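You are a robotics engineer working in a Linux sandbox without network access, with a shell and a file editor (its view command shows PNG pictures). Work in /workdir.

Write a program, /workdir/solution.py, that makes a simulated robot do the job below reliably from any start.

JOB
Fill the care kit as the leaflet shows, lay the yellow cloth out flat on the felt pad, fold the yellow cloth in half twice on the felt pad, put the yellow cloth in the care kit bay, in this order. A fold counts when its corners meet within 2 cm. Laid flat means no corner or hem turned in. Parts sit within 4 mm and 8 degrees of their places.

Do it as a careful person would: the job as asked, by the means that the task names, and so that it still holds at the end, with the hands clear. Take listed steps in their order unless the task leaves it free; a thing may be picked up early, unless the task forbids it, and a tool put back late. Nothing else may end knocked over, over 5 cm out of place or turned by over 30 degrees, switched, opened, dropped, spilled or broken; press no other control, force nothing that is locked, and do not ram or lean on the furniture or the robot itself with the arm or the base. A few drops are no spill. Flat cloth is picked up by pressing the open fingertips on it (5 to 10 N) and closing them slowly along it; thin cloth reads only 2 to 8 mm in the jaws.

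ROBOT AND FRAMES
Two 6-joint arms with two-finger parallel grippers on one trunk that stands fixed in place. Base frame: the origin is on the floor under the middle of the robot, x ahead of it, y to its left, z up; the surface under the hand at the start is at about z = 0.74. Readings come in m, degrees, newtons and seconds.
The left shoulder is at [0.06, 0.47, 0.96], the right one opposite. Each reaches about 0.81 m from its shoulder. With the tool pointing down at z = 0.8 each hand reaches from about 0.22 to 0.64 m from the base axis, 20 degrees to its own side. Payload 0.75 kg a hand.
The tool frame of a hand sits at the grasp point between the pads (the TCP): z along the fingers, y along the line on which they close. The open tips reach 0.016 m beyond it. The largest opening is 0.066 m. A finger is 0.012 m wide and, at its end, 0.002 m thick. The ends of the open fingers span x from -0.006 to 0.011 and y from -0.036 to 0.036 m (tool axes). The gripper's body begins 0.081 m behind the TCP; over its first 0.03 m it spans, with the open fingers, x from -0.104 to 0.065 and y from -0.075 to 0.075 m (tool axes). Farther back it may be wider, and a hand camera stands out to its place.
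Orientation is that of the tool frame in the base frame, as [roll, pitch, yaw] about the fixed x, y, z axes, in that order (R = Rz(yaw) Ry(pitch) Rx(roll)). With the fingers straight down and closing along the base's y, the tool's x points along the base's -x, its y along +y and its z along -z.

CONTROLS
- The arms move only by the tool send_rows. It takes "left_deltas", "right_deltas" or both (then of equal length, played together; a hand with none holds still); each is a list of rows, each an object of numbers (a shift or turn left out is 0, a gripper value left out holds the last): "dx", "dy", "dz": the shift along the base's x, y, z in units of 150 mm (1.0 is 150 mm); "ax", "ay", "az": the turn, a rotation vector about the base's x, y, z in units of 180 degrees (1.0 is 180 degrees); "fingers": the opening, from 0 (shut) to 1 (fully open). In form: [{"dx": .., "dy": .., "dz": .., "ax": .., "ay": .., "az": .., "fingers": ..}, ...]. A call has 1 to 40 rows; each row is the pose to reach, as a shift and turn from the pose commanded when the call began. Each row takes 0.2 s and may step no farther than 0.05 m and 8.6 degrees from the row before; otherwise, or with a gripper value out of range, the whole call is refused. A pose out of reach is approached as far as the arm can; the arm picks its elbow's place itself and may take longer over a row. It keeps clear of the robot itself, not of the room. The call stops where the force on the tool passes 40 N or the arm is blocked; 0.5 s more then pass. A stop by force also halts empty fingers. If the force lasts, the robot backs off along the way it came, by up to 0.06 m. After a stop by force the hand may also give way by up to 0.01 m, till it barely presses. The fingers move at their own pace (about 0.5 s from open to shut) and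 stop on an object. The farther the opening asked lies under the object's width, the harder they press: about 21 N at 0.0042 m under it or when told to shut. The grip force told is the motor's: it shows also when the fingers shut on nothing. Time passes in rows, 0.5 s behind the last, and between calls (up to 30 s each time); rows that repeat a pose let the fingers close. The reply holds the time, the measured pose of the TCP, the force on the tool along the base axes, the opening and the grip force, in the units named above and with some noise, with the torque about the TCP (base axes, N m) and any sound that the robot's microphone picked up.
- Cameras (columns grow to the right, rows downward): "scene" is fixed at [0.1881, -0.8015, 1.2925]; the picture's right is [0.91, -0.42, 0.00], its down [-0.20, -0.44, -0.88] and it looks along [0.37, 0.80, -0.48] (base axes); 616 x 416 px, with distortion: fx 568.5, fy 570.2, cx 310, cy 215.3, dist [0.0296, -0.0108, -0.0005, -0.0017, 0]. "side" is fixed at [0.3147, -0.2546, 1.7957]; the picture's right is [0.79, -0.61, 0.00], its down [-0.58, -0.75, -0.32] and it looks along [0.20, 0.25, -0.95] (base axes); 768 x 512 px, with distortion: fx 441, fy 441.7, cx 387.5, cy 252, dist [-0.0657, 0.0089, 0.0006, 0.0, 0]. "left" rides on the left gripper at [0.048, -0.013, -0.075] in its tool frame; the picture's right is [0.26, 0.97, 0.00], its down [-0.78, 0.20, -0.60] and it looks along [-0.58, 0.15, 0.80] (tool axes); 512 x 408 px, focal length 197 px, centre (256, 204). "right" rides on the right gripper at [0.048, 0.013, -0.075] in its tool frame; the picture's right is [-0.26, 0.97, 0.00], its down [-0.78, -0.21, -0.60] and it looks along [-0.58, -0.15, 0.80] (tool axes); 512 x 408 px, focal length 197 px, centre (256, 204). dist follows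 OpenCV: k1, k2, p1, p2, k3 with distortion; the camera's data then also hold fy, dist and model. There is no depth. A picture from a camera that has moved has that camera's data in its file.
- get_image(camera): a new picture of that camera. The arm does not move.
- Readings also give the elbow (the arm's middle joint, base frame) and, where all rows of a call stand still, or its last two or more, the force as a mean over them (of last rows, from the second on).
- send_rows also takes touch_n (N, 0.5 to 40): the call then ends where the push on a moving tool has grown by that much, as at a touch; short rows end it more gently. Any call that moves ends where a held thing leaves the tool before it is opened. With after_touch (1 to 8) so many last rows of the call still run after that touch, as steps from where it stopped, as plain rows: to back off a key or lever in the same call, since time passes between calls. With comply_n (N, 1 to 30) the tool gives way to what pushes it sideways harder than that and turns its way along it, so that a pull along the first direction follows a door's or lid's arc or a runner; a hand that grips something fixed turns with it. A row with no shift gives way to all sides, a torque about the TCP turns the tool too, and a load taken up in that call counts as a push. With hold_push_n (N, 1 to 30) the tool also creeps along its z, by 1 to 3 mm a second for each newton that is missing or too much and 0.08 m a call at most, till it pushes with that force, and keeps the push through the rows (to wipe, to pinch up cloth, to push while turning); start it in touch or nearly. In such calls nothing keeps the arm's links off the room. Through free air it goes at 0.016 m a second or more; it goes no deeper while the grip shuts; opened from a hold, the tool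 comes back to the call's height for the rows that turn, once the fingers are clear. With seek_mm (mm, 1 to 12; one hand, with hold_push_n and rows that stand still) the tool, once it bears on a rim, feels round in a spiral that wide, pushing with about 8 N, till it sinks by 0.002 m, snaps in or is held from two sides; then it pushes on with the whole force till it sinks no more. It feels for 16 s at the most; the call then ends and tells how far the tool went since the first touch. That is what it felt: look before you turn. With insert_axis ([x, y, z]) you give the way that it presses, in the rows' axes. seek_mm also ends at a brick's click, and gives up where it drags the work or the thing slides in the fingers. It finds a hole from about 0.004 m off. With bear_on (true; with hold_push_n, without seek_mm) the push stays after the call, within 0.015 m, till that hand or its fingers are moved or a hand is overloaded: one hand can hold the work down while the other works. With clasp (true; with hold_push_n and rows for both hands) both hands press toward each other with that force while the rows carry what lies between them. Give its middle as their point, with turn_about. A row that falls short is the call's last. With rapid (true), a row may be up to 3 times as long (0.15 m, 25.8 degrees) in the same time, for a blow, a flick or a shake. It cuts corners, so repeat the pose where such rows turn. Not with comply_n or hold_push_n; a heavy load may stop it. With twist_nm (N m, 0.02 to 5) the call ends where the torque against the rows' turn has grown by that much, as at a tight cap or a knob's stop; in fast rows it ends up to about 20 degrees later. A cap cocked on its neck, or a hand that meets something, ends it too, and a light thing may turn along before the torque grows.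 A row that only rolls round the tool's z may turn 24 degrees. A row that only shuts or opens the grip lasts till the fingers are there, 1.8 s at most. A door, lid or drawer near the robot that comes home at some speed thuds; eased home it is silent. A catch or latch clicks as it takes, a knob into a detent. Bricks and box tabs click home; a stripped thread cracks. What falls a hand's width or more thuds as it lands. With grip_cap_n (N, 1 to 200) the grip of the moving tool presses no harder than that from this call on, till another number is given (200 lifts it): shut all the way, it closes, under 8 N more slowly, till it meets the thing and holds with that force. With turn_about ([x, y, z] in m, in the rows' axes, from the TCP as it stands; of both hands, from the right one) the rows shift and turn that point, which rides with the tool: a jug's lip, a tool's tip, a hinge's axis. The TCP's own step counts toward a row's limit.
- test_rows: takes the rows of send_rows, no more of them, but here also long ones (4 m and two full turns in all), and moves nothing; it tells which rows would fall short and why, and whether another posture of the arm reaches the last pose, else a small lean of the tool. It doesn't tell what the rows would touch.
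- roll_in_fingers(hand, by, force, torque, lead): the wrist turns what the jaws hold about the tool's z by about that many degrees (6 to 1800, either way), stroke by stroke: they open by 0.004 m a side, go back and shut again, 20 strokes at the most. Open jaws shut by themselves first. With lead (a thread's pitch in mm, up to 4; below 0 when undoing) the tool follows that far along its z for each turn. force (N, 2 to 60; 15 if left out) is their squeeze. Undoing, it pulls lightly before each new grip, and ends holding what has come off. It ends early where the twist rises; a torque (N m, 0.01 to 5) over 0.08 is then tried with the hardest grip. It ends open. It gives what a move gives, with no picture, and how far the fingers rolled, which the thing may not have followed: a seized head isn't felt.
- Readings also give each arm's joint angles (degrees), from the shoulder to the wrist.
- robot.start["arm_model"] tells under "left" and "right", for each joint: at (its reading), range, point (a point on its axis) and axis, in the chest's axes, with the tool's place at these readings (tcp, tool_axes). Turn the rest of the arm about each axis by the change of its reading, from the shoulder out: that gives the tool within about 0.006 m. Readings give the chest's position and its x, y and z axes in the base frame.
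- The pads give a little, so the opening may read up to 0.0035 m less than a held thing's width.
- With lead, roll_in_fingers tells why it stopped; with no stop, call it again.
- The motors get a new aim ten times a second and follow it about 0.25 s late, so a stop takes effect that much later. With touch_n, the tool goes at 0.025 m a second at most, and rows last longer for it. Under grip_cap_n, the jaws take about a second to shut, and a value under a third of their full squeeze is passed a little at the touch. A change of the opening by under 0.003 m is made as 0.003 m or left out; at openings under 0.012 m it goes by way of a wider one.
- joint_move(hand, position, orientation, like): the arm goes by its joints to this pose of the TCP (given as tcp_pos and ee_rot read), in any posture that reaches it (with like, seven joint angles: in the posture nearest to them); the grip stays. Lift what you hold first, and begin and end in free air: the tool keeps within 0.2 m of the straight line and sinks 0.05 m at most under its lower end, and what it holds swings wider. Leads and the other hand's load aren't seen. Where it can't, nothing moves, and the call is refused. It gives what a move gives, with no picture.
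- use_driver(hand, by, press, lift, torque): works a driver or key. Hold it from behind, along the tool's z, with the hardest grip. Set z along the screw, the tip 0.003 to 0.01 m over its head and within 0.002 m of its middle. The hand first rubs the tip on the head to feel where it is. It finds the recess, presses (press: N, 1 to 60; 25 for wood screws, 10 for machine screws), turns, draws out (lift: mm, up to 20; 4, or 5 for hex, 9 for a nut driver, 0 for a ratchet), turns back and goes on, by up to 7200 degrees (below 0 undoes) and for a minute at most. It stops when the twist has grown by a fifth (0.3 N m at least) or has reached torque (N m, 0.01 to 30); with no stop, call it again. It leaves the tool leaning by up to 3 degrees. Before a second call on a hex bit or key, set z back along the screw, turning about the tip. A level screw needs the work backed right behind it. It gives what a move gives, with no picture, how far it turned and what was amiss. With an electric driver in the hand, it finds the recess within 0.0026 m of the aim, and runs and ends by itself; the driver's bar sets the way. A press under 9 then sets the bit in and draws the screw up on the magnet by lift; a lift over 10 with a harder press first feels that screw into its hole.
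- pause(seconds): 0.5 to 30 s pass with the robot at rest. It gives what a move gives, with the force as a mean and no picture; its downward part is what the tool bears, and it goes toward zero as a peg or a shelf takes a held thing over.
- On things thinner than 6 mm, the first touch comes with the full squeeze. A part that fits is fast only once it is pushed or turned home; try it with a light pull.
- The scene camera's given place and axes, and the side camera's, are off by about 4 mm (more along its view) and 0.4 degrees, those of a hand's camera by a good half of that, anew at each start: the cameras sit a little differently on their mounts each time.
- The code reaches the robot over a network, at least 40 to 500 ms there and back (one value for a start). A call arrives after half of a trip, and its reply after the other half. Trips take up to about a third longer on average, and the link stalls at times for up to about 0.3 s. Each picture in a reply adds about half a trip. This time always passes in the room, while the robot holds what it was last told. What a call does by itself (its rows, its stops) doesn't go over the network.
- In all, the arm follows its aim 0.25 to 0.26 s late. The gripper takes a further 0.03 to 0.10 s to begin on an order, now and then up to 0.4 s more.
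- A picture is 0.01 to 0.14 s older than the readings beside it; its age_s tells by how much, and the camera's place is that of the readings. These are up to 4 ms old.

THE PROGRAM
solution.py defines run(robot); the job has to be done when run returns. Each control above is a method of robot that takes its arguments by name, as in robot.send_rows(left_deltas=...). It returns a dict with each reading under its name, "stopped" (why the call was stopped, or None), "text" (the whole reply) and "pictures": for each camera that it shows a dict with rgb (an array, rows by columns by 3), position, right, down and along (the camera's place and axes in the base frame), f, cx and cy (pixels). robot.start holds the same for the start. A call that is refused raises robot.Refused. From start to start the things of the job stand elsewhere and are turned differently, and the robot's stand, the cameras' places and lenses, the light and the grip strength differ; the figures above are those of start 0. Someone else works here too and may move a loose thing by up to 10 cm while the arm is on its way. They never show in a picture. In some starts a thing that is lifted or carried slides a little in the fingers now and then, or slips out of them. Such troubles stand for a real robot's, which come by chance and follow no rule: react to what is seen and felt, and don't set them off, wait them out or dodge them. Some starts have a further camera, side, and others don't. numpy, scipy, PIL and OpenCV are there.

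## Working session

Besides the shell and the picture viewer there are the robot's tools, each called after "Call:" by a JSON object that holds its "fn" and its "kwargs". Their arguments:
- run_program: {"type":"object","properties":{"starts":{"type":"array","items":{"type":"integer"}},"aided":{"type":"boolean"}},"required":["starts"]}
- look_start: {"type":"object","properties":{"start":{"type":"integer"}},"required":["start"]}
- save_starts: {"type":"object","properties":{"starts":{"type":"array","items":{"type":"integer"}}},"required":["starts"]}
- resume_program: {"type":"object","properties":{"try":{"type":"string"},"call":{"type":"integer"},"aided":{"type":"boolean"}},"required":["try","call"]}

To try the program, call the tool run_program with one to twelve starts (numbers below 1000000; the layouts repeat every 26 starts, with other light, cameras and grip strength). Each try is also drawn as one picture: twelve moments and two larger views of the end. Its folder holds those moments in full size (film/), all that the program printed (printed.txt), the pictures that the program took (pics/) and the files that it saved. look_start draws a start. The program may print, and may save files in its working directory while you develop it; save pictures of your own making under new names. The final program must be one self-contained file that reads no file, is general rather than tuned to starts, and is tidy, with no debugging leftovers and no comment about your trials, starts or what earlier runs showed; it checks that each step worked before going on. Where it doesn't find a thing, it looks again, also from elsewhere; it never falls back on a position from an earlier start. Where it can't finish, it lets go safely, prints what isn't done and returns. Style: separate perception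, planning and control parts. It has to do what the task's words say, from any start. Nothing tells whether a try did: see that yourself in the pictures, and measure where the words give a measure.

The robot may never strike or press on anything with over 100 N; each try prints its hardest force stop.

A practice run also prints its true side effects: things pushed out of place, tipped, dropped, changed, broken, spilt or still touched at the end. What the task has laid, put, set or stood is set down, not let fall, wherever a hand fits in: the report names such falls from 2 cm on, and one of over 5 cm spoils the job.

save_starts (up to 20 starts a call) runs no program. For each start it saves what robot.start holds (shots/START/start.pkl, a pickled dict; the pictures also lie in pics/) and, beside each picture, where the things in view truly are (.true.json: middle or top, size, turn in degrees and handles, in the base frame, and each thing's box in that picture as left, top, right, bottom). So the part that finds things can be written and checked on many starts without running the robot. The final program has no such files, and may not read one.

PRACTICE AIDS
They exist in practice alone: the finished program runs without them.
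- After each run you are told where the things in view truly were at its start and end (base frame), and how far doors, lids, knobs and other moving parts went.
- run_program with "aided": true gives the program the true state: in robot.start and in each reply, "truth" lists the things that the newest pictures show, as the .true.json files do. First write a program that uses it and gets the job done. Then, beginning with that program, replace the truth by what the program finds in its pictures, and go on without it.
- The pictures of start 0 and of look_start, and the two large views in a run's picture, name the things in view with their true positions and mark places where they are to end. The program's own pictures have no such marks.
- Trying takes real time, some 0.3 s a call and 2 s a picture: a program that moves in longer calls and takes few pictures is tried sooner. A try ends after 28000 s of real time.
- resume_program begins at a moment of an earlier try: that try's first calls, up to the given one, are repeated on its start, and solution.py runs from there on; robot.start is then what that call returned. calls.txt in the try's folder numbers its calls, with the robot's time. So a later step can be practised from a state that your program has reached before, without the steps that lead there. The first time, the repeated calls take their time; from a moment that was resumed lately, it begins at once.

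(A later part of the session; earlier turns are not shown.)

```bash
cd /workdir; cat dev/src/c_perception.py
```

```text
# ======================================================================================
# Perception: pictures, and the fitting of shapes to their colours and edges
# ======================================================================================

RANDOM = np.random.default_rng(0)
ODD_COLOUR = 0.05      # the density of colours that no material explains


def camera_pose(picture):
    axes = np.array([picture["right"], picture["down"], picture["along"]]).T
    return Pose(Rotation.from_matrix(axes).as_matrix(), np.array(picture["position"], float))


def sample(image, pixels):
    """An image's values at fractional pixels of any shape; zero outside it."""
    flat = pixels.reshape(-1, 2).astype(np.float32)
    padded = np.vstack([flat, np.zeros((-len(flat) % 1000, 2), np.float32)]).reshape(-1, 1000, 2)
    values = cv2.remap(image, padded, None, cv2.INTER_LINEAR)
    return values.reshape(padded.size // 2, -1)[:len(flat)].reshape(pixels.shape[:-1] + image.shape[2:])


def table_gain(rgb):
    """How much brighter than TABLE_COLOUR the table shows in a picture, by channel."""
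    colours = rgb[::2, ::2].reshape(-1, 3).astype(float)
    blue = colours[(colours[:, 2] > 1.22 * colours[:, 0]) & (colours[:, 1] > colours[:, 0]) & (colours[:, 2] > 80)]
    return np.median(blue, axis=0) / TABLE_COLOUR if len(blue) > 500 else np.ones(3)


class View:
    """A picture with the camera's pose, in colours that are evened out by the gain."""

    def __init__(self, picture, pose, gain):
        self.pose = pose
        self.focal = np.array([picture["f"], picture.get("fy", picture["f"])])
        self.centre = np.array([picture["cx"], picture["cy"]]) - 0.5
        rgb = np.ascontiguousarray(picture["rgb"])
        if "dist" in picture:
            matrix = np.vstack([np.c_[np.diag(self.focal), self.centre], UP])
            rgb = cv2.undistort(rgb, matrix, np.array(picture["dist"], float))
        self.rgb = (rgb / gain).astype(np.float32)
        self.clear = np.zeros(rgb.shape[:2], np.float32)
        self.clear[2:-2, 2:-2] = 1
        self._likelihoods = {}
        self.expect([])

    def project(self, points):
        return self.project_local(self.pose.local(points))

    def project_local(self, points):
        return points[..., :2] / np.maximum(points[..., 2:], 0.004) * self.focal + self.centre

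    def rays(self, pixels):
        flat = (np.asarray(pixels) - self.centre) / self.focal
        return np.concatenate([flat, np.ones_like(flat[..., :1])], -1) @ self.pose.R.T

    def on_level(self, pixels, height):
        rays = self.rays(pixels)
        return self.pose.p + rays * (height - self.pose.p[2]) / np.minimum(rays[..., 2:], -1e-3)

    def paint(self, image, points, value, margin=0):
        """Fills the picture of the convex hull of points."""
        local = self.pose.local(points)
        ahead, behind = local[local[:, 2] > 0.004], local[local[:, 2] <= 0.004]
        if len(ahead):
            a, b = ahead[:, None], behind[None]
            crossings = (a + (b - a) * (a[..., 2:] - 0.004) / (a[..., 2:] - b[..., 2:])).reshape(-1, 3)
            pixels = self.project_local(np.vstack([ahead, crossings]))
            hull = cv2.convexHull(np.round(pixels).astype(np.int32))
            cv2.fillConvexPoly(image, hull, value)
            if margin:
                cv2.polylines(image, [hull], True, value, 2 * margin)

    def hide_fingers(self, tool, gap):
        for piece, side in itertools.product(FINGER, (1, -1)):
            self.paint(self.clear, tool.apply((piece + [0, gap / 2, 0]) * [1, side, 1]), 0, margin=2)

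    def likelihood(self, material):
        if material not in self._likelihoods:
            logs = np.log(cv2.GaussianBlur(self.rgb, (0, 0), 0.6) + 8)
            tone = np.dstack([logs[..., 0] - logs[..., 1], logs[..., 2] - logs[..., 1], np.log(self.rgb.mean(2) + 8)])
            mean, spread = np.array(MATERIALS[material], np.float32)
            misfit = (((tone - mean) / spread) ** 2).sum(2)
            self._likelihoods[material] = (1 + misfit / 7) ** -5 / (14 * spread.prod()) + np.float32(ODD_COLOUR)
        return self._likelihoods[material]

    def expect(self, grounds, covers=()):
        """Tells what lies behind a thing that is looked for, and what may stand before it."""
        self.grounds, self.covers = list(grounds), list(covers)
        self._evidence = {}

    def table_top(self):
        """The pixels within the outline of the bare table."""
        bare = cv2.morphologyEx((self.likelihood("table") > 40).astype(np.uint8), cv2.MORPH_OPEN, np.ones((7, 7)))
        _, labels, stats, centres = cv2.connectedComponentsWithStats(bare)
        spots = self.on_level(centres, TABLE)[:, :2]
        inside = np.all((spots > WORK_AREA[0]) & (spots < WORK_AREA[1]), axis=1)
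        keep = (stats[:, cv2.CC_STAT_AREA] > 300) & inside
        keep[1 + np.argmax(np.r_[stats[1:, cv2.CC_STAT_AREA], -1]):][:1] = True
        pixels, top = cv2.findNonZero(bare * keep[labels]), np.zeros_like(self.clear)
        return top if pixels is None else cv2.fillConvexPoly(top, cv2.convexHull(pixels), 1)

    def evidence(self, material):
        """By pixel, how much better a material explains the colour than what is expected there."""
        if "ground" not in self._evidence:
            ground, known = self.likelihood("table"), self.table_top()
            for thing in self.grounds:
                area = np.zeros_like(known)
                self.paint(area, thing.pose.apply(thing.shape.corners), 1, margin=1)
                ground = np.where(area > 0, np.maximum(ground, self.likelihood(thing.shape.solids[0].material)), ground)
                known = np.maximum(known, area)
            for thing in self.covers:
                self.paint(known, thing.pose.apply(thing.shape.corners), 0)
            self.known, self._evidence["ground"] = known * self.clear, ground
        if material not in self._evidence:
            odds = np.log(self.likelihood(material) / self._evidence["ground"])
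            self._evidence[material] = np.dstack([np.clip(odds, -3, 5) * self.known, self.known])
        return self._evidence[material]

    def sees(self, points, things):
        """Which points are neither behind the fingers nor behind one of the things."""
        seen = (sample(self.clear, self.project(points)) > 0.99) & (self.pose.local(points)[:, 2] > 0.02)
        rays, lengths = unit(self.pose.p - points), np.linalg.norm(self.pose.p - points, axis=1)
        for thing in things:
            nearest = ((thing.middle - points) * rays).sum(1)
            near = seen & (np.linalg.norm(points + nearest[:, None] * rays - thing.middle, axis=1) < thing.shape.extent)
            ends = np.clip(nearest[near, None] + [-thing.shape.extent, thing.shape.extent], 0.003, lengths[near, None])
            sight = points[near, None] + np.linspace(*ends.T, 24, axis=1)[..., None] * rays[near, None]
            seen[near] = thing.distance(sight).min(1, initial=1) > -0.0004
        return seen


def colour_match(view, shape, R, p, thin=1):
    """For many poses: the summed evidence for the shape, and the pixels that it was seen in."""
    total = np.zeros((len(p), 2))
    turned = (view.pose.R.T @ R).astype(np.float32).swapaxes(-1, -2)
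    origin = view.pose.local(p).astype(np.float32)[:, None]
    for material, points, faces in shape.skin:
        local = points[::thin].astype(np.float32) @ turned + origin
        facing = -(local * (faces[::thin].astype(np.float32) @ turned)).sum(-1)
        area = np.maximum(facing, 0) / np.maximum(local[..., 2], 0.03) ** 3 * view.focal.prod() * thin
        total += np.einsum("ij,ijk->ik", area, sample(view.evidence(material), view.project_local(local)))
    return total.T


def colour_score(views, shape, R, p, thin=1):
    """For many poses: the mean evidence in each view, summed. A view that shows little counts for less."""
    score = 0
    for view in views:
        evidence, pixels = colour_match(view, shape, R, p, thin)
        distance = np.linalg.norm(p + R[..., 2] * shape.height / 2 - view.pose.p, axis=-1)
        whole = view.focal.prod() * shape.radius * (shape.radius + shape.height) / np.maximum(distance, 0.05) ** 2
        score = score + evidence / (pixels + 0.3 * whole + 20)
    return score


def climb(score, pose, basis, rounds=10, count=200):
    """Cross-entropy search for the nudge of a pose, within about `basis`, that scores best."""
    size = basis.shape[1]
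    mean, spread = np.zeros(size), np.eye(size)
    for turn in range(rounds):
        draws = RANDOM.multivariate_normal(mean, spread, count)
        steps = draws @ basis.T
        scores = score(rot_exp(steps[:, :3]) @ pose.R, pose.p + steps[:, 3:], turn / rounds)
        best = draws[np.argsort(-scores * (1 - 0.002 * np.sign(scores) * (draws ** 2).sum(1)))[:count // 8]]
        mean, spread = best.mean(0), 0.75 * np.cov(best.T) + 0.25 * spread
    return mean


def fit_colours(views, thing, basis, thin=3):
    best = climb(lambda R, p, _: sum(colour_match(view, thing.shape, R, p, thin)[0] for view in views), thing.pose, basis)
    return Thing(thing.shape, thing.pose.nudged(basis @ best))


def colour_support(views, thing):
    """The mean evidence for a thing, and the number of pixels that it rests on."""
    evidence, pixels = sum(colour_match(view, thing.shape, thing.pose.R[None], thing.pose.p[None])[:, 0] for view in views)
    return evidence / (pixels + 20), pixels


def edge_frames(view, points, along):
    """The pixels of edge points given in the camera's frame, and the edges' left normals there."""
    pixels = view.project_local(points)
    tangents = unit(view.project_local(points + 1e-3 * along) - pixels)
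    return pixels, np.stack([tangents[..., 1], -tangents[..., 0]], -1)


def colour_rise(change, contrast):
    signed = np.any(contrast != 0, axis=-1)
    return np.where(signed, (change * contrast).sum(-1), np.linalg.norm(change, axis=-1) / 1.5)


def find_edges(view, outline, pose, reach):
    """For each point, its pixel, its normal, how far along that the edge lies, and whether there is one."""
    local = view.pose.inverse() @ pose
    pixels, normals = edge_frames(view, local.apply(outline.points), outline.along @ local.R.T)
    steps = np.arange(-reach - 1.25, reach + 1.3, 0.5)
    lines = pixels[:, None] + steps[:, None] * normals[:, None]
    aside = normals[:, None, ::-1] * [1, -1]
    profile = sum(sample(view.rgb, lines + k * aside) for k in (-1, 0, 1)) / 3
    rise = colour_rise(profile[:, 3:] - profile[:, :-3], outline.contrast[:, None])
    places = (steps[3:] + steps[:-3]) / 2
    peak = np.argmax(rise[:, 1:-1] * np.exp(-0.5 * (places[1:-1] / reach) ** 2), axis=1) + 1
    before, best, after = (rise[np.arange(len(peak)), peak + k] for k in (-1, 0, 1))
    offsets = places[peak] + 0.25 * (before - after) / np.minimum(before - 2 * best + after, -1e-6)
    return pixels, normals, offsets, (best > 7) & (best >= before) & (best >= after)


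@dataclass
class Fit:
    pose: Pose
    step: np.ndarray          # in units of the basis
    doubt: np.ndarray         # its covariance
    support: float            # the share of the visible outline that lies on edges
    count: int


def fit_edges(view, outline, pose, basis, step=None, noise=1.0):
    """Nudges a pose within about `basis` till its outline lies on the picture's nearest edges."""
    size = basis.shape[1]
    step = np.zeros(size) if step is None else step
    if len(outline.points) < 5:
        return Fit(pose, np.zeros(size), np.eye(size), 0.0, 0)
    for reach in (5, 3, 2, 2):
        moved = pose.nudged(basis @ step)
        pixels, normals, offsets, found = find_edges(view, outline, moved, reach)
        points = moved.apply(outline.points)
        depths = view.pose.local(points)[:, 2]
        slack = 0.7 + 0.00022 * view.focal[0] / depths
        gradient = np.c_[normals * view.focal, -(normals * (pixels - view.centre)).sum(1)] @ view.pose.R.T / depths[:, None]
        A = np.c_[np.cross(points - moved.p, gradient), gradient] @ basis
        change = np.zeros(size)
        for scale in reach * np.array([0.6, 0.4, 0.25, 0.25]):
            misses = (offsets - A @ change) / slack
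            weights = found / (1 + (misses / scale) ** 2) / (noise * slack) ** 2
            doubt = np.linalg.inv(A.T * weights @ A + np.eye(size))
            change = doubt @ (A.T * weights @ offsets - step)
        step = step + change
    hits = found & (np.abs(offsets - A @ change) < slack)
    return Fit(pose.nudged(basis @ step), step, doubt, hits.mean(), hits.sum())


def seek_edges(view, outline, pose, basis, blur=4.0):
    """A rough step toward the picture's edges, from too far off for `fit_edges`."""
    outline = outline.where(slice(None, None, 1 + len(outline.points) // 300))

    def score(R, p, progress):
        width = max(1.0, blur * (1 - progress))
        smooth = cv2.GaussianBlur(view.rgb, (0, 0), width)
        turned = (view.pose.R.T @ R).swapaxes(-1, -2)
        pixels, normals = edge_frames(view, outline.points @ turned + view.pose.local(p)[:, None], outline.along @ turned)
        change = sample(smooth, pixels + width * normals) - sample(smooth, pixels - width * normals)
        return (np.tanh(colour_rise(change, outline.contrast) / 25) * sample(view.clear, pixels)).sum(1)

    return climb(score, pose, basis, rounds=12, count=320)


def fit_outline(view, outline, pose, basis, noise=1.0):
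    """Fits an outline to the nearest edges, or to farther ones where those suit it better."""
    fits = [fit_edges(view, outline, pose, basis, noise=noise)]
    if fits[0].support < 0.88 and len(outline.points) >= 5:
        fits.append(fit_edges(view, outline, pose, basis, seek_edges(view, outline, pose, basis), noise))
    return max(fits, key=lambda fit: fit.support - 0.004 * fit.step @ fit.step)


def visible_outline(view, thing, others=()):
    """The part of a thing's outline that is in sight, thinned to a few pixels, and its share of the whole."""
    outline = thing.shape.outline(thing.pose.local(view.pose.p))
    cells = np.round(view.project(thing.pose.apply(outline.points)) / 4)
    outline = outline.where(np.unique(cells, axis=0, return_index=True)[1])
    seen = view.sees(thing.pose.apply(outline.points), [thing, *others])
    return outline.where(seen), seen.mean()


def search(views, shape, rests, turns, area=WORK_AREA):
    """The best pose of a shape on the table. `rests` are its ways to lie there, as poses over the origin."""
    spacing = float(np.clip(shape.radius / 2, 0.007, 0.03))
    places = np.stack(np.meshgrid(*[np.arange(a, b + spacing, spacing) for a, b in zip(*area)], [0]), -1).reshape(-1, 3)
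    thin = max(1, sum(len(points) for _, points, _ in shape.skin) // 70) | 1
    candidates = []
    for rest, turn in itertools.product(rests, turns):
        pose = upright(0, 0, 0, turn) @ rest
        scores = colour_score(views, shape, pose.R[None], places + pose.p, thin)
        candidates.append((scores.max(), pose.shifted(places[np.argmax(scores)])))
    things = []
    for _, pose in sorted(candidates, key=lambda candidate: -candidate[0])[:3]:
        basis = freedom(pose, [UP * 0.25], np.eye(3)[:2] * spacing, pivot=Thing(shape, pose).middle)
        things.append(fit_colours(views, Thing(shape, pose), basis))
    return max(things, key=lambda thing: colour_score(views, shape, thing.pose.R[None], thing.pose.p[None])[0])


class Calibration:
    """A Kalman filter over what is not known of the arms, and over the places of the tray and the pad.

    Each arm has constant joint offsets, play that changes with its posture, and its camera's seat."""

    SPREADS = {"offsets": np.array([1.5, 1.5, 2.0, 3.0, 3.0, 3.0]) * DEG,
               "play": np.array([0.08, 0.10, 0.12, 0.2, 0.2, 0.2]) * DEG,
               "seat": np.r_[np.full(3, 0.25 * DEG), np.full(3, 0.003)]}
    LOOSE = np.array([8 * DEG, 0.03, 0.03])

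    def __init__(self, hands, landmarks):
        sizes = [((hand, kind), 6) for hand in hands for kind in self.SPREADS] + [(name, 3) for name in landmarks]
        ends = np.cumsum([size for _, size in sizes])
        self.at = {key: slice(end - size, end) for (key, size), end in zip(sizes, ends)}
        self.state = np.zeros(ends[-1])
        self.doubt = np.diag(np.concatenate([self.SPREADS.get(key[1], self.LOOSE) for key, _ in sizes]) ** 2)

    def offsets(self, hand):
        return self.state[self.at[hand, "offsets"]] + self.state[self.at[hand, "play"]]

    def seat(self, hand):
        return self.state[self.at[hand, "seat"]]

    def landmark(self, name):
        yaw, x, y = self.state[self.at[name]]
        return upright(x, y, TABLE, yaw)

    def loosen(self, key, spread, kept=1.0):
        at = self.at[key]
        self.state[at] *= kept
        self.doubt[at] *= kept
        self.doubt[:, at] *= kept
        self.doubt[at, at] += np.diag(np.square(spread))

    def place(self, name, pose):
        self.loosen(name, self.LOOSE, kept=0)
        self.state[self.at[name]] = pose.yaw, pose.p[0], pose.p[1]

    def moved(self, hand, angle):
        kept = np.exp(-angle / (40 * DEG))
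        self.loosen((hand, "play"), self.SPREADS["play"] * np.sqrt(1 - kept ** 2), kept)

    def effects(self, eye, pose, landmark=None):
        """How each unknown moves a thing in the sight of a hand's camera; without a landmark, the hand itself."""
        axes, points, R, _ = eye.kin.chain(eye.posture)
        J = np.zeros((6, len(self.state)))
        J[:, self.at[eye.hand, "seat"]] = -freedom(pose, R.T, R.T, pivot=eye.camera.p)
        if landmark:
            joints = -np.vstack([axes.T, np.cross(axes, pose.p - points).T])
            J[:, self.at[eye.hand, "offsets"]] = J[:, self.at[eye.hand, "play"]] = joints
            J[:, self.at[landmark]] = sliding(pose, 1, 1)
        return J

    def basis(self, J):
        return np.linalg.cholesky(J @ self.doubt @ J.T + 1e-12 * np.eye(6))

    def learn(self, J, step, doubt=None):
        gain = self.doubt @ np.linalg.solve(self.basis(J), J).T
        self.state += gain @ step
        if doubt is not None:
            self.doubt -= gain @ (np.eye(6) - doubt) @ gain.T


class Hand:
    """Where a hand and its camera truly are, by its readings and the calibration."""

    def __init__(self, link, hand, calibration):
        start = link.robot.start
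        self.link, self.hand, self.calibration = link, hand, calibration
        self.kin = Kinematics(start["arm_model"][hand], np.array(start["chest position"]))
        self.mount = self._read_pose().inverse() @ camera_pose(start["pictures"][hand])
        self.gain, self.seated = None, False
        self.last_look = self.joints

    def _read_pose(self):
        readings = self.link.readings
        rotation = Rotation.from_euler("xyz", readings[self.hand + "_ee_rot"], degrees=True)
        return Pose(rotation.as_matrix(), np.array(readings[self.hand + "_tcp_pos"]))

    @property
    def joints(self):
        """The joint readings, sharpened by the finer reading of the tool's place."""
        q = np.array(self.link.readings[self.hand + "_joint angles"])[Kinematics.JOINTS] * DEG
        weights = np.repeat([1 / (0.1 * DEG), 1 / 0.00015], 3)
        A = np.vstack([self.kin.jacobian(q) * weights[:, None], np.eye(6) / (0.04 * DEG)])
        b = np.r_[self.kin.forward(q).step_to(self._read_pose()) * weights, np.zeros(6)]
        return q + np.linalg.lstsq(A, b, rcond=None)[0]

    @property
    def offsets(self):
        return self.calibration.offsets(self.hand)

    @property
    def posture(self):
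        return self.joints + self.offsets

    @property
    def pose(self):
        return self.kin.forward(self.posture)

    @property
    def seat(self):
        return self.mount.nudged(self.calibration.seat(self.hand))

    @property
    def camera(self):
        return self.pose @ self.seat

    @property
    def gap(self):
        return self.link.readings[self.hand + "_finger_gap"]

    def look(self):
        picture = self.link.picture(self.hand)
        self.calibration.moved(self.hand, np.abs(self.joints - self.last_look).max())
        self.last_look = self.joints
        if self.gain is None:
            self.gain = table_gain(picture["rgb"])
        view = View(picture, self.camera, self.gain)
        view.hide_fingers(self.pose, self.gap)
        return view

    def register_fingers(self, view):
        """Finds the camera's seat from a picture of the open fingers. Tells whether they were made out."""
        mirror = [1, np.sign(self.mount.p[1]), 1]
        outline = Outline.join([Outline.of_lines(edge * mirror, 0.001) for edge in FINGER_EDGES])
        view.clear[:] = 1
        for last in (False, True):
            J = self.calibration.effects(self, self.pose)
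            fit = fit_outline(view, outline, self.pose, self.calibration.basis(J), noise=1.2)
            if fit.support > 0.7:
                self.calibration.learn(J, fit.step, fit.doubt if last else None)
                view.pose = self.camera
        view.hide_fingers(self.pose, self.gap)
        return fit.support > 0.7

    def register(self, view, name, others):
        """Corrects the calibration, and the view's pose with it, by a landmark.

        Tells whether that was where it should be, or None if too little of it is in sight."""
        before, found = self.calibration.state.copy(), None
        J = self.calibration.effects(self, self.calibration.landmark(name), name)
        rough = np.linalg.norm(self.calibration.basis(J)[3:]) > 0.006
        for stage in ("colours", "outline", "last")[0 if rough else 2:]:
            thing = Thing(SHAPES[name], self.calibration.landmark(name))
            J = self.calibration.effects(self, thing.pose, name)
            basis, (outline, share) = self.calibration.basis(J), visible_outline(view, thing, others)
            if len(outline.points) < 50 or share < (0.4 if rough or name == "pad" else 0):
                break
            if stage == "colours":
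                step = climb(lambda R, p, _: colour_match(view, thing.shape, R, p, 3)[0], thing.pose, 1.5 * basis) * 1.5
            elif stage == "outline":
                step = fit_edges(view, outline, thing.pose, basis, seek_edges(view, outline, thing.pose, basis / 2) / 2).step
            else:
                fit = fit_outline(view, outline, thing.pose, basis)
                step, found = fit.step, fit.support > (0.78 if rough else 0.68) and fit.step @ fit.step < 50
                LOG(f"   reg {self.hand} {name} r{int(rough)} sup {fit.support:.2f} n {fit.count} chi {step @ step:.1f}") if not found or step @ step > 12 or fit.support < .8 else 0
            self.calibration.learn(J, step, fit.doubt if found else None)
            view.pose = self.camera
        if not found:
            self.calibration.state = before
            view.pose = self.camera
        return found


def LOG(*words):
    print(*words, file=open("log.txt", "a"))


class Scene:
    """Where the things are believed to be. `riders` are the parts in the tray, with their poses in its frame."""

    LANDMARKS = ("tray", "pad")
    GROUNDS = ("tray", "pad", "stick block")

    def __init__(self, link, calibration):
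        self.link, self.calibration = link, calibration
        self.things, self.riders = {}, {}

    def others(self, *names):
        return [thing for name, thing in self.things.items() if name not in names]

    def put(self, name, pose):
        self.things[name] = Thing(SHAPES[name], pose)

    def _follow_landmarks(self):
        for name in self.things.keys() & self.LANDMARKS:
            self.put(name, self.calibration.landmark(name))
        for name, pose in self.riders.items():
            self.put(name, self.things["tray"].pose @ pose)

    def _expect(self, views, name, covered=True):
        covers = [thing for other, thing in self.things.items() if other not in (name, *self.GROUNDS)]
        for view in views:
            view.expect([self.things[ground] for ground in self.GROUNDS if ground != name and ground in self.things],
                        covers if covered else [])

    def fixed_view(self):
        picture = self.link.picture("scene")
        return View(picture, camera_pose(picture), table_gain(picture["rgb"]))

    def look(self, hand, held=None):
        """A picture from a hand, its pose corrected by the landmarks in it."""
        view = hand.look()
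        if not hand.seated and hand.gap > OPENING - 0.002:
            hand.seated = hand.register_fingers(view)
        load = [Thing(held.shape, hand.pose @ held.pose)] if held else []
        view.registered = {}
        for name in self.LANDMARKS:
            if name in self.things:
                self._expect([view], name)
                view.registered[name] = hand.register(view, name, self.others(name) + load)
        self._follow_landmarks()
        return view

    def find_landmark(self, name, hand, view):
        """Looks for the tray or the pad anywhere in a hand's view. Tells whether it was found."""
        views = [view, self.fixed_view()]
        self._expect(views, name)
        pose = search(views, SHAPES[name], [STANDING], np.arange(-60, 91, 30) * DEG).pose
        for turn in (0, np.pi, np.pi / 2):
            self.calibration.place(name, pose @ upright(0, 0, 0, turn))
            if hand.register(view, name, self.others(name)):
                self.put(name, pose)
                self._follow_landmarks()
                return True
        return False

    def find(self, name, views):
        """Looks for a loose thing anywhere, standing or lying. Tells whether it was found."""
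        self.things.pop(name, None)
        self.riders.pop(name, None)
        shape = SHAPES[name]
        self._expect(views, name)
        rests = [LEAFLET_REST if shape is LEAFLET else STANDING]
        turns = [0] if shape.round or shape is LEAFLET else np.arange(0, 180, 30) * DEG
        found = [search(views, shape, rests, turns)]
        support = [colour_support(views, found[0])]
        LOG(f"   find {name} {found[0].pose.p.round(3)} {np.round(support[0], 1).tolist()}")
        if support[0][0] > 2 and support[0][1] > 150:
            self.things[name] = found[0]
        return name in self.things

    def find_sticks(self, views):
        """Tells the sticks that are not in the tray apart, in the holes of their block."""
        block = self.things["stick block"].pose
        sticks = [part for part in PARTS if part.swatch and part.name not in self.riders]
        self._expect(views, None, covered=False)
        holes = block.apply(STICK_HOLES)
        scores = np.array([colour_score(views, stick.shape, block.R[None], holes) for stick in sticks])
        for row, hole in zip(*linear_sum_assignment(-scores)):
            self.things.pop(sticks[row].name, None)
            LOG(f"   stick {sticks[row].name} {scores[row].round(1)}")
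            if scores[row, hole] > -1:
                self.put(sticks[row].name, Pose(block.R, holes[hole]))

    def refine(self, name, view):
        """Fits a thing anew to a close view. Tells whether it was there."""
        thing, others = self.things[name], self.others(name)
        self._expect([view], name, covered=False)
        turn = 1e-4 if thing.shape.round and thing.pose.R[2, 2] ** 2 > 0.5 else 3 * DEG
        basis = freedom(thing.pose, [UP * turn], np.diag([0.003, 0.003, 0.0003]), thing.middle)
        fits = [fit_outline(view, visible_outline(view, start, others)[0], start.pose, basis)
                for start in (thing, fit_colours([view], thing, basis[:, :3] * 1.5))]
        fit = max(fits, key=lambda fit: fit.support)
        evidence, pixels = colour_support([view], Thing(thing.shape, fit.pose))
        LOG(f"   refine {[(round(float(f.support), 2), ((f.pose.p - thing.pose.p) * 1000).round(1).tolist()) for f in fits]} n {fit.count} col {evidence:.1f} {pixels:.0f}")
        if evidence < 0.8 or fit.support < 0.3:
            return False
        self.put(name, fit.pose)
        return True

    def fit_held(self, tool, view, held):
        """How a part sits in the fingers, or None if it isn't made out there."""
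        x, y, z = tool.R.T
        pose, fits = tool @ held.pose, []
        for turn, shift in ((1 * DEG, 0.001), (5 * DEG, 0.004)):
            basis = freedom(pose, [y * turn, x * 0.6 * DEG, z * 0.6 * DEG], [x * shift, z * shift, y * 0.0005], tool.apply(PADS))
            fits.append(fit_outline(view, visible_outline(view, Thing(held.shape, pose))[0], pose, basis, noise=1.5))
        LOG(f"   held {[(round(float(f.support), 2), (held.pose.step_to(tool.inverse() @ f.pose) * [57, 57, 57, 1000, 1000, 1000]).round(1).tolist()) for f in fits]} n {fits[0].count}")
        fit = fits[int(fits[1].support > fits[0].support + 0.08)]
        return Thing(held.shape, tool.inverse() @ fit.pose) if fit.support > 0.2 else None
```

```bash
cd /workdir; cat dev/src/d_planning.py dev/src/e_control.py
```

```text
# ======================================================================================
# Planning: clearances, grasps and places to look from
# ======================================================================================

CLEAR_HEIGHT = TABLE + 0.115      # over everything on the table but the leaflet


def _wireframe(corners, spacing):
    """Points on all lines between corners."""
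    points = [np.linspace(a, b, int(np.linalg.norm(b - a) / spacing) + 2) for a, b in itertools.combinations(corners, 2)]
    points = np.vstack(points)
    return points[np.unique(np.round(points / spacing), axis=0, return_index=True)[1]]


FINGER_POINTS = np.vstack([FINGER[0], _wireframe(FINGER[0], 0.005), _wireframe(FINGER[1][:6], 0.012)])
BODY_POINTS = np.vstack([_wireframe(np.array(list(itertools.product(*box.T))), 0.022) for box in GRIPPER]
                        + [list(itertools.product(*box.T)) for box in GRIPPER])


def finger_points(gap):
    return np.vstack([(FINGER_POINTS + [0, gap / 2, 0]) * [1, side, 1] for side in (1, -1)])


def room(points, things):
    """How far points are from the table and the things."""
    free = points[..., 2] - TABLE
    for thing in things:
        near = np.linalg.norm(points - thing.middle, axis=-1) < thing.shape.extent + 0.07
        free[near] = np.minimum(free[near], thing.distance(points[near]))
    return np.minimum(free, 0.07)


def clearance(kin, postures, gap, things, target=None):
    """For each posture, how far the arm keeps from the things. The fingers may be close to the target."""
    _, joints, R, tcp = kin.chain(postures)
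    around = [*things, target] if target else things
    fingers = room(finger_points(gap) @ R.swapaxes(-1, -2) + tcp[:, None], things).min(1)
    body = room(BODY_POINTS @ R.swapaxes(-1, -2) + tcp[:, None], around).min(1)
    forearm = room(np.linspace(joints[:, 2], joints[:, 3], 8, axis=1), around).min(1) - FOREARM_RADIUS
    return np.min([fingers, body - 0.004, forearm], axis=0)


def lowest(pose, gap=OPENING, held=None):
    """The height of the lowest point of the gripper and of a thing that it holds."""
    points = [finger_points(gap), BODY_POINTS] + ([held.pose.apply(held.shape.corners)] if held else [])
    return pose.apply(np.vstack(points))[:, 2].min()


def aloft(pose, held=None):
    """The pose raised till the hand can travel over everything."""
    return pose.raised(max(0.0, CLEAR_HEIGHT - lowest(pose, held=held)))


def workable(kin, R, p):
    """For many poses: the handier posture, and how awkward it is (infinite where there is none)."""
    options, span = kin.postures(R, p)
    strain = (np.abs(options[..., 3]) / (70 * DEG)) ** 2 + (np.abs(options[..., 5]) / (140 * DEG)) ** 4
    strain += np.maximum(0, 30 - np.abs(options[..., 4]) / DEG) / 10
    strain += (np.maximum(0, span - 0.57)[..., None] / 0.016) ** 2
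    strain[~kin.within_limits(options) | (span > kin.REACH)[..., None] | (np.abs(options[..., 4]) < 10 * DEG)] = np.inf
    choice = np.argmin(strain, axis=-1)
    rows = np.arange(len(choice))
    return options[rows, choice], strain[rows, choice]


@dataclass
class Grasp:
    """A way to hold a part. Grasps of the same `hold` sit alike on the part, but for its symmetry."""

    arm: object
    hold: tuple
    tool: Pose
    posture: np.ndarray
    width: float
    gap: float
    cost: float


def grasps(arm, part, pose, things, spares):
    """All ways in which an arm can hold a part at a pose, the fingers open beyond it by one of the spares."""
    azimuths = range(0, 360, 10 if part.shape.round else 90)
    ways = np.array(list(itertools.product(azimuths, range(0, 91, 5), part.grips)))
    R = pose.R @ tool_rotation(ways[:, 0] * DEG, ways[:, 1] * DEG)
    p = pose.apply(UP * ways[:, 2:]) - R @ PADS
    postures, costs = workable(arm.kin, R, p)
    raised, raised_costs = workable(arm.kin, R, p + UP * 0.08)
    costs += (np.maximum(0, np.abs(ways[:, 1] - 15) - 8) / 24) ** 2 + 20 * (ways[:, 2] - part.grips[0])
    usable = np.isfinite(costs + raised_costs) & (np.abs(raised - postures).max(1) < 50 * DEG) & (np.abs(R[:, 2, 1]) < 0.2)
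    widths = np.round([part.width(azimuth * DEG, height) for azimuth, _, height in ways], 4)
    found = []
    for width in set(widths[usable]):
        left = np.flatnonzero(usable & (widths == width))
        for rank, spare in enumerate(spares):
            gap = min(width + spare, OPENING)
            free = clearance(arm.kin, postures[left], gap, things, Thing(part.shape, pose)) if len(left) else np.zeros(0)
            fits = free > (0.0012 if spare == spares[-1] else 0.003)
            for i, space in zip(left[fits], free[fits]):
                facing = round(ways[i, 0] % (part.symmetry / DEG)) if part.symmetry else 0
                cost = costs[i] + max(0, 0.010 - space) / 0.006 + rank + 15 * width
                found.append(Grasp(arm, (arm.hand, facing, *ways[i, 1:]), Pose(R[i], p[i]), postures[i], width, gap, cost))
            left = left[~fits]
    return found


def pair_up(picks, places):
    """The cheapest pick and place that hold the part in the same way, as (cost, pick, place), or None."""
    picks, places = ({grasp.hold: grasp for grasp in sorted(options, key=lambda grasp: -grasp.cost)}
                     for options in (picks, places))
    pairs = [(picks[hold].cost + places[hold].cost, picks[hold], places[hold]) for hold in picks.keys() & places.keys()]
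    return min(pairs, key=lambda pair: pair[0], default=None)


PICK_SPARE, PLACE_SPARE = (0.022, 0.010), (0.014, 0.005)


def plan_carry(arms, part, start, goal, things):
    """The next carry of a part toward its goal, as (pick, place, the pose that it is set down in).

    Where no one grasp does for both ends, the part is first stood on a free spot of the table."""
    picks = [grasp for arm in arms for grasp in grasps(arm, part, start, things, PICK_SPARE)]
    places = [grasp for arm in arms for grasp in grasps(arm, part, goal, things, PLACE_SPARE)]
    if not picks or not places:
        return None
    direct = pair_up(picks, places)
    if direct and direct[0] < 16:
        return direct[1], direct[2], goal
    plans = [(direct[0] - 6, direct[1], direct[2], goal)] if direct else []
    first, second = (min(options, key=lambda grasp: grasp.cost).arm for options in (picks, places))
    spots = np.array(list(itertools.product(np.arange(0.30, 0.68, 0.02), np.arange(-0.46, 0.46, 0.02), [TABLE + 0.002])))
    space = np.min([thing.distance(spots) for thing in things], axis=0) - part.shape.radius
    stretch = np.max([np.linalg.norm(spots - arm.kin.shoulder, axis=1) for arm in (first, second)], axis=0)
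    merit = np.where(space > 0.015, np.minimum(space, 0.07) - np.maximum(stretch, 0.55), -np.inf)
    for _ in range(4):
        spot = spots[np.argmax(merit)]
        merit[np.linalg.norm(spots - spot, axis=1) < 0.05] = -np.inf
        for yaw in np.arange(0, max(part.symmetry, 0.1), 22.5 * DEG):
            relay = upright(spot[0], spot[1], TABLE, yaw)
            there = pair_up(picks, grasps(first, part, relay, things, PICK_SPARE))
            onward = there and pair_up(grasps(second, part, relay, things, PICK_SPARE), places)
            if onward:
                plans.append((there[0] + onward[0], there[1], there[2], relay))
    return min(plans, key=lambda plan: plan[0])[1:] if plans else None


def hover_pose(kin, grasp, things):
    """Where to wait before a grasp: over it, and drawn back as far as lets the camera see the part."""
    for back in (0.04, 0.03, 0.02, 0.01):
        pose = grasp.tool.shifted(UP * (0.03 + 0.04 - back) - back * grasp.tool.R[:, 2])
        posture = kin.inverse(pose, grasp.posture)
        if posture is not None and clearance(kin, posture[None], grasp.gap, things)[0] > 0.006:
            return pose
    return grasp.tool.raised(0.06)


def viewpoint(arm, target, distance, turn=0.0, lean=5 * DEG, things=()):
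    """A posture, near the wished one, whose camera sees a target over the fingers."""
    outward = target - arm.kin.shoulder
    ways = np.array(list(itertools.product(np.arange(-120, 121, 10) * DEG, np.arange(-20, 71, 5) * DEG,
                                           distance * np.array([0.8, 0.9, 1, 1.15, 1.3, 1.6, 2]))))
    R = tool_rotation(np.arctan2(outward[1], outward[0]) + ways[:, 0], ways[:, 1])
    sight = arm.mount.R @ unit([0, -0.45, 1])
    p = target - R @ arm.mount.p - (R @ sight) * ways[:, 2:]
    postures, costs = workable(arm.kin, R, p)
    costs = 0.3 * costs + ((ways[:, 0] - turn) / 0.4) ** 2 + ((ways[:, 1] - lean) / 0.25) ** 2
    costs += (np.log(ways[:, 2] / distance) / 0.15) ** 2
    for i in np.argsort(costs)[:np.isfinite(costs).sum()]:
        if lowest(Pose(R[i], p[i])) > CLEAR_HEIGHT and clearance(arm.kin, postures[i:i + 1], OPENING, things)[0] > 0.025:
            return postures[i]
    return None


def route(kin, start, end, things, held=None):
    """The postures to swing through so that the arm, and what it holds, stay clear of the things."""
    def free(a, b):
        postures = np.linspace(a, b, int(np.abs(b - a).max() / (4 * DEG)) + 3)
        space = clearance(kin, postures, OPENING, things)
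        if held:
            _, _, R, tcp = kin.chain(postures)
            load = held.pose.apply(held.shape.corners[::3]) @ R.swapaxes(-1, -2) + tcp[:, None]
            space = np.minimum(space, room(load, things).min(1))
        return space.min() - min(0.015, space[0] - 0.002, space[-1] - 0.002)

    if free(start, end) >= 0:
        return [end]
    lifts = itertools.product(np.arange(0, 31, 6) * DEG, np.arange(-20, 21, 10) * DEG)
    vias = [(start + end) / 2 + [0, -shoulder, elbow, 0, 0, 0] for shoulder, elbow in lifts]
    vias = [via for via in vias if kin.within_limits(via) and via[2] > kin.crook + 15 * DEG]
    return [max(vias, key=lambda via: min(0, free(start, via), free(via, end))), end]


# ======================================================================================
# Control: one arm, moved to true poses in spite of its soft joints and their friction
# ======================================================================================


class Interrupted(Exception):
    """The robot ended a motion early."""


class Link:
    """The robot's controls, with its newest readings."""

    def __init__(self, robot):
        self.robot = robot
        self.readings = robot.start

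    def call(self, control, **arguments):
        self.readings = getattr(self.robot, control)(**arguments)
        return self.readings["stopped"]

    def picture(self, camera):
        return self.robot.get_image(camera=camera)["pictures"][camera]


class Arm(Hand):
    """Moves a hand. `aim` is the commanded posture, which leads the true one by sag and friction."""

    SAG = np.array([0, 0.175, 0.155, 1.1, 0.6, 0]) * DEG              # per N m of the links' weight
    GIVE = np.array([0.175, 0.175, 0.155, 1.1, 0.6, 1.1]) * DEG       # per N m of load
    FRICTION = np.array([0.15, 0.11, 0.36, 0.17, 0.18, 0.13]) * DEG
    LOADED_FRICTION = np.array([0, 0.11, 0, 0, 0, 0]) * DEG           # per N m of the links' weight
    NEGLIGIBLE = np.array([0.04, 0.05, 0.06, 0.15, 0.15, 0.2]) * DEG

    def __init__(self, link, hand, calibration):
        super().__init__(link, hand, calibration)
        self.aim = None

    def _lead(self, posture, way, push=None):
        """The command under which the joints come to rest at a posture, pushing with a force at the tips."""
        torque = -self.kin.gravity_torque(posture)
        friction = self.FRICTION + self.LOADED_FRICTION * np.abs(torque)
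        aim = posture - self.offsets + self.SAG * torque + way * friction
        if push is not None:
            aim = aim + self.GIVE * (self.kin.jacobian(posture)[3:].T @ push)
        return aim

    def swing(self, posture):
        """Goes by the joints to a posture, through free air."""
        aim = self._lead(posture, np.sign(posture - self.posture))
        pose = self.kin.forward(aim)
        self.aim = None
        stopped = self.link.call(
            "joint_move", hand=self.hand, position=pose.p.tolist(), like=np.insert(aim / DEG, 2, 0).tolist(),
            orientation=Rotation.from_matrix(pose.R).as_euler("xyz", degrees=True).tolist())
        if stopped:
            raise Interrupted(stopped)
        self.aim = aim

    def _send(self, aims, gaps=None):
        perform({self: aims}, gaps)

    def script(self, postures, push=None):
        """The commands that pass through postures. Each moving joint is led by its friction, and eased at the end."""
        aims, resting = [], self.posture
        for posture in postures:
            moving = np.abs(posture - resting) > self.NEGLIGIBLE
            aims.append(self._lead(posture, np.sign(posture - resting) * moving, push))
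            resting = np.where(moving, posture, resting)
        return aims + [aims[-1]] + ([self._lead(resting, 0)] if push is None else [])

    def follow(self, postures, push=None, gap=None):
        aims = self.script(postures, push)
        self._send(aims, [gap] * len(aims))

    def line(self, poses, pace):
        """The postures along straight lines through poses, at most `pace` apart."""
        postures, start, near = [], self.pose, self.posture
        for end in poses:
            step = start.step_to(end)
            count = int(max(np.linalg.norm(step[3:]) / pace, np.linalg.norm(step[:3]) / (6 * DEG))) + 1
            for share in np.arange(1, count + 1) / count:
                near = self.kin.inverse(start.nudged(step * share), near, reach=0.6035, margin=1.5 * DEG)
                if near is None:
                    raise Interrupted("a pose on the way is out of reach")
                postures.append(near)
            start = end
        return postures

    def glide(self, *poses, pace=0.025, push=None, gap=None):
        self.follow(self.line(poses, pace), push, gap)

    def settle(self, pose, point, tolerance=0.0006, tries=3):
        """Edges up on a pose, by the three big joints, till a point of the tool is where that pose puts it."""
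        for _ in range(tries):
            now = self.pose.apply(point)
            miss = pose.apply(point) - now
            if np.hypot(*miss[:2]) < tolerance and abs(miss[2]) < 2.5 * tolerance:
                break
            axes, points, _, _ = self.kin.chain(self.posture)
            levers = np.vstack([np.cross(axes, now - points)[:3].T, 0.02 * np.eye(3)])
            change = np.linalg.lstsq(levers, np.r_[miss, 0, 0, 0], rcond=None)[0]
            self.follow([self.posture + np.r_[change, 0, 0, 0]])

    def grip(self, gap):
        """Sets the opening, with the arm at ease."""
        self._send([self._lead(self.posture, 0)] * 2, [None, gap])


def perform(scripts, gaps=None, rapid=False):
    """Sends each arm its commanded postures as rows, in step, with rows put in where a step is too long."""
    arms, longest = list(scripts), np.array([7.5 * DEG, 0.044]) * (3 if rapid else 1)
    origins = [arm._lead(arm.posture, 0) if arm.aim is None else arm.aim for arm in arms]
    rows, last = [], origins
    for aims, gap in zip(zip(*scripts.values()), gaps or itertools.repeat(None)):
        steps = np.array([arm.kin.forward(a).step_to(arm.kin.forward(b)) for arm, a, b in zip(arms, last, aims)])
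        count = int((np.linalg.norm(steps.reshape(-1, 2, 3), axis=2) / longest).max()) + 1
        rows += [(between, gap) for between in np.linspace(last, aims, count + 1)[1:]]
        last = aims
    for first in range(0, len(rows), 40):
        batch, deltas = rows[first:first + 40], {}
        for i, arm in enumerate(arms):
            arm.aim, origin = None, arm.kin.forward(origins[i])
            deltas[arm.hand + "_deltas"] = [as_row(origin.step_to(arm.kin.forward(aims[i])), gap) for aims, gap in batch]
        stopped = arms[0].link.call("send_rows", **deltas, **({"rapid": True} if rapid else {}))
        if stopped:
            raise Interrupted(stopped)
        origins = batch[-1][0]
        for arm, aim in zip(arms, origins):
            arm.aim = aim


def as_row(step, gap):
    row = dict(zip(["ax", "ay", "az", "dx", "dy", "dz"], (step / np.repeat([np.pi, 0.15], 3)).tolist()))
    return row if gap is None else row | {"fingers": float(np.clip(gap / OPENING, 0, 1))}
```

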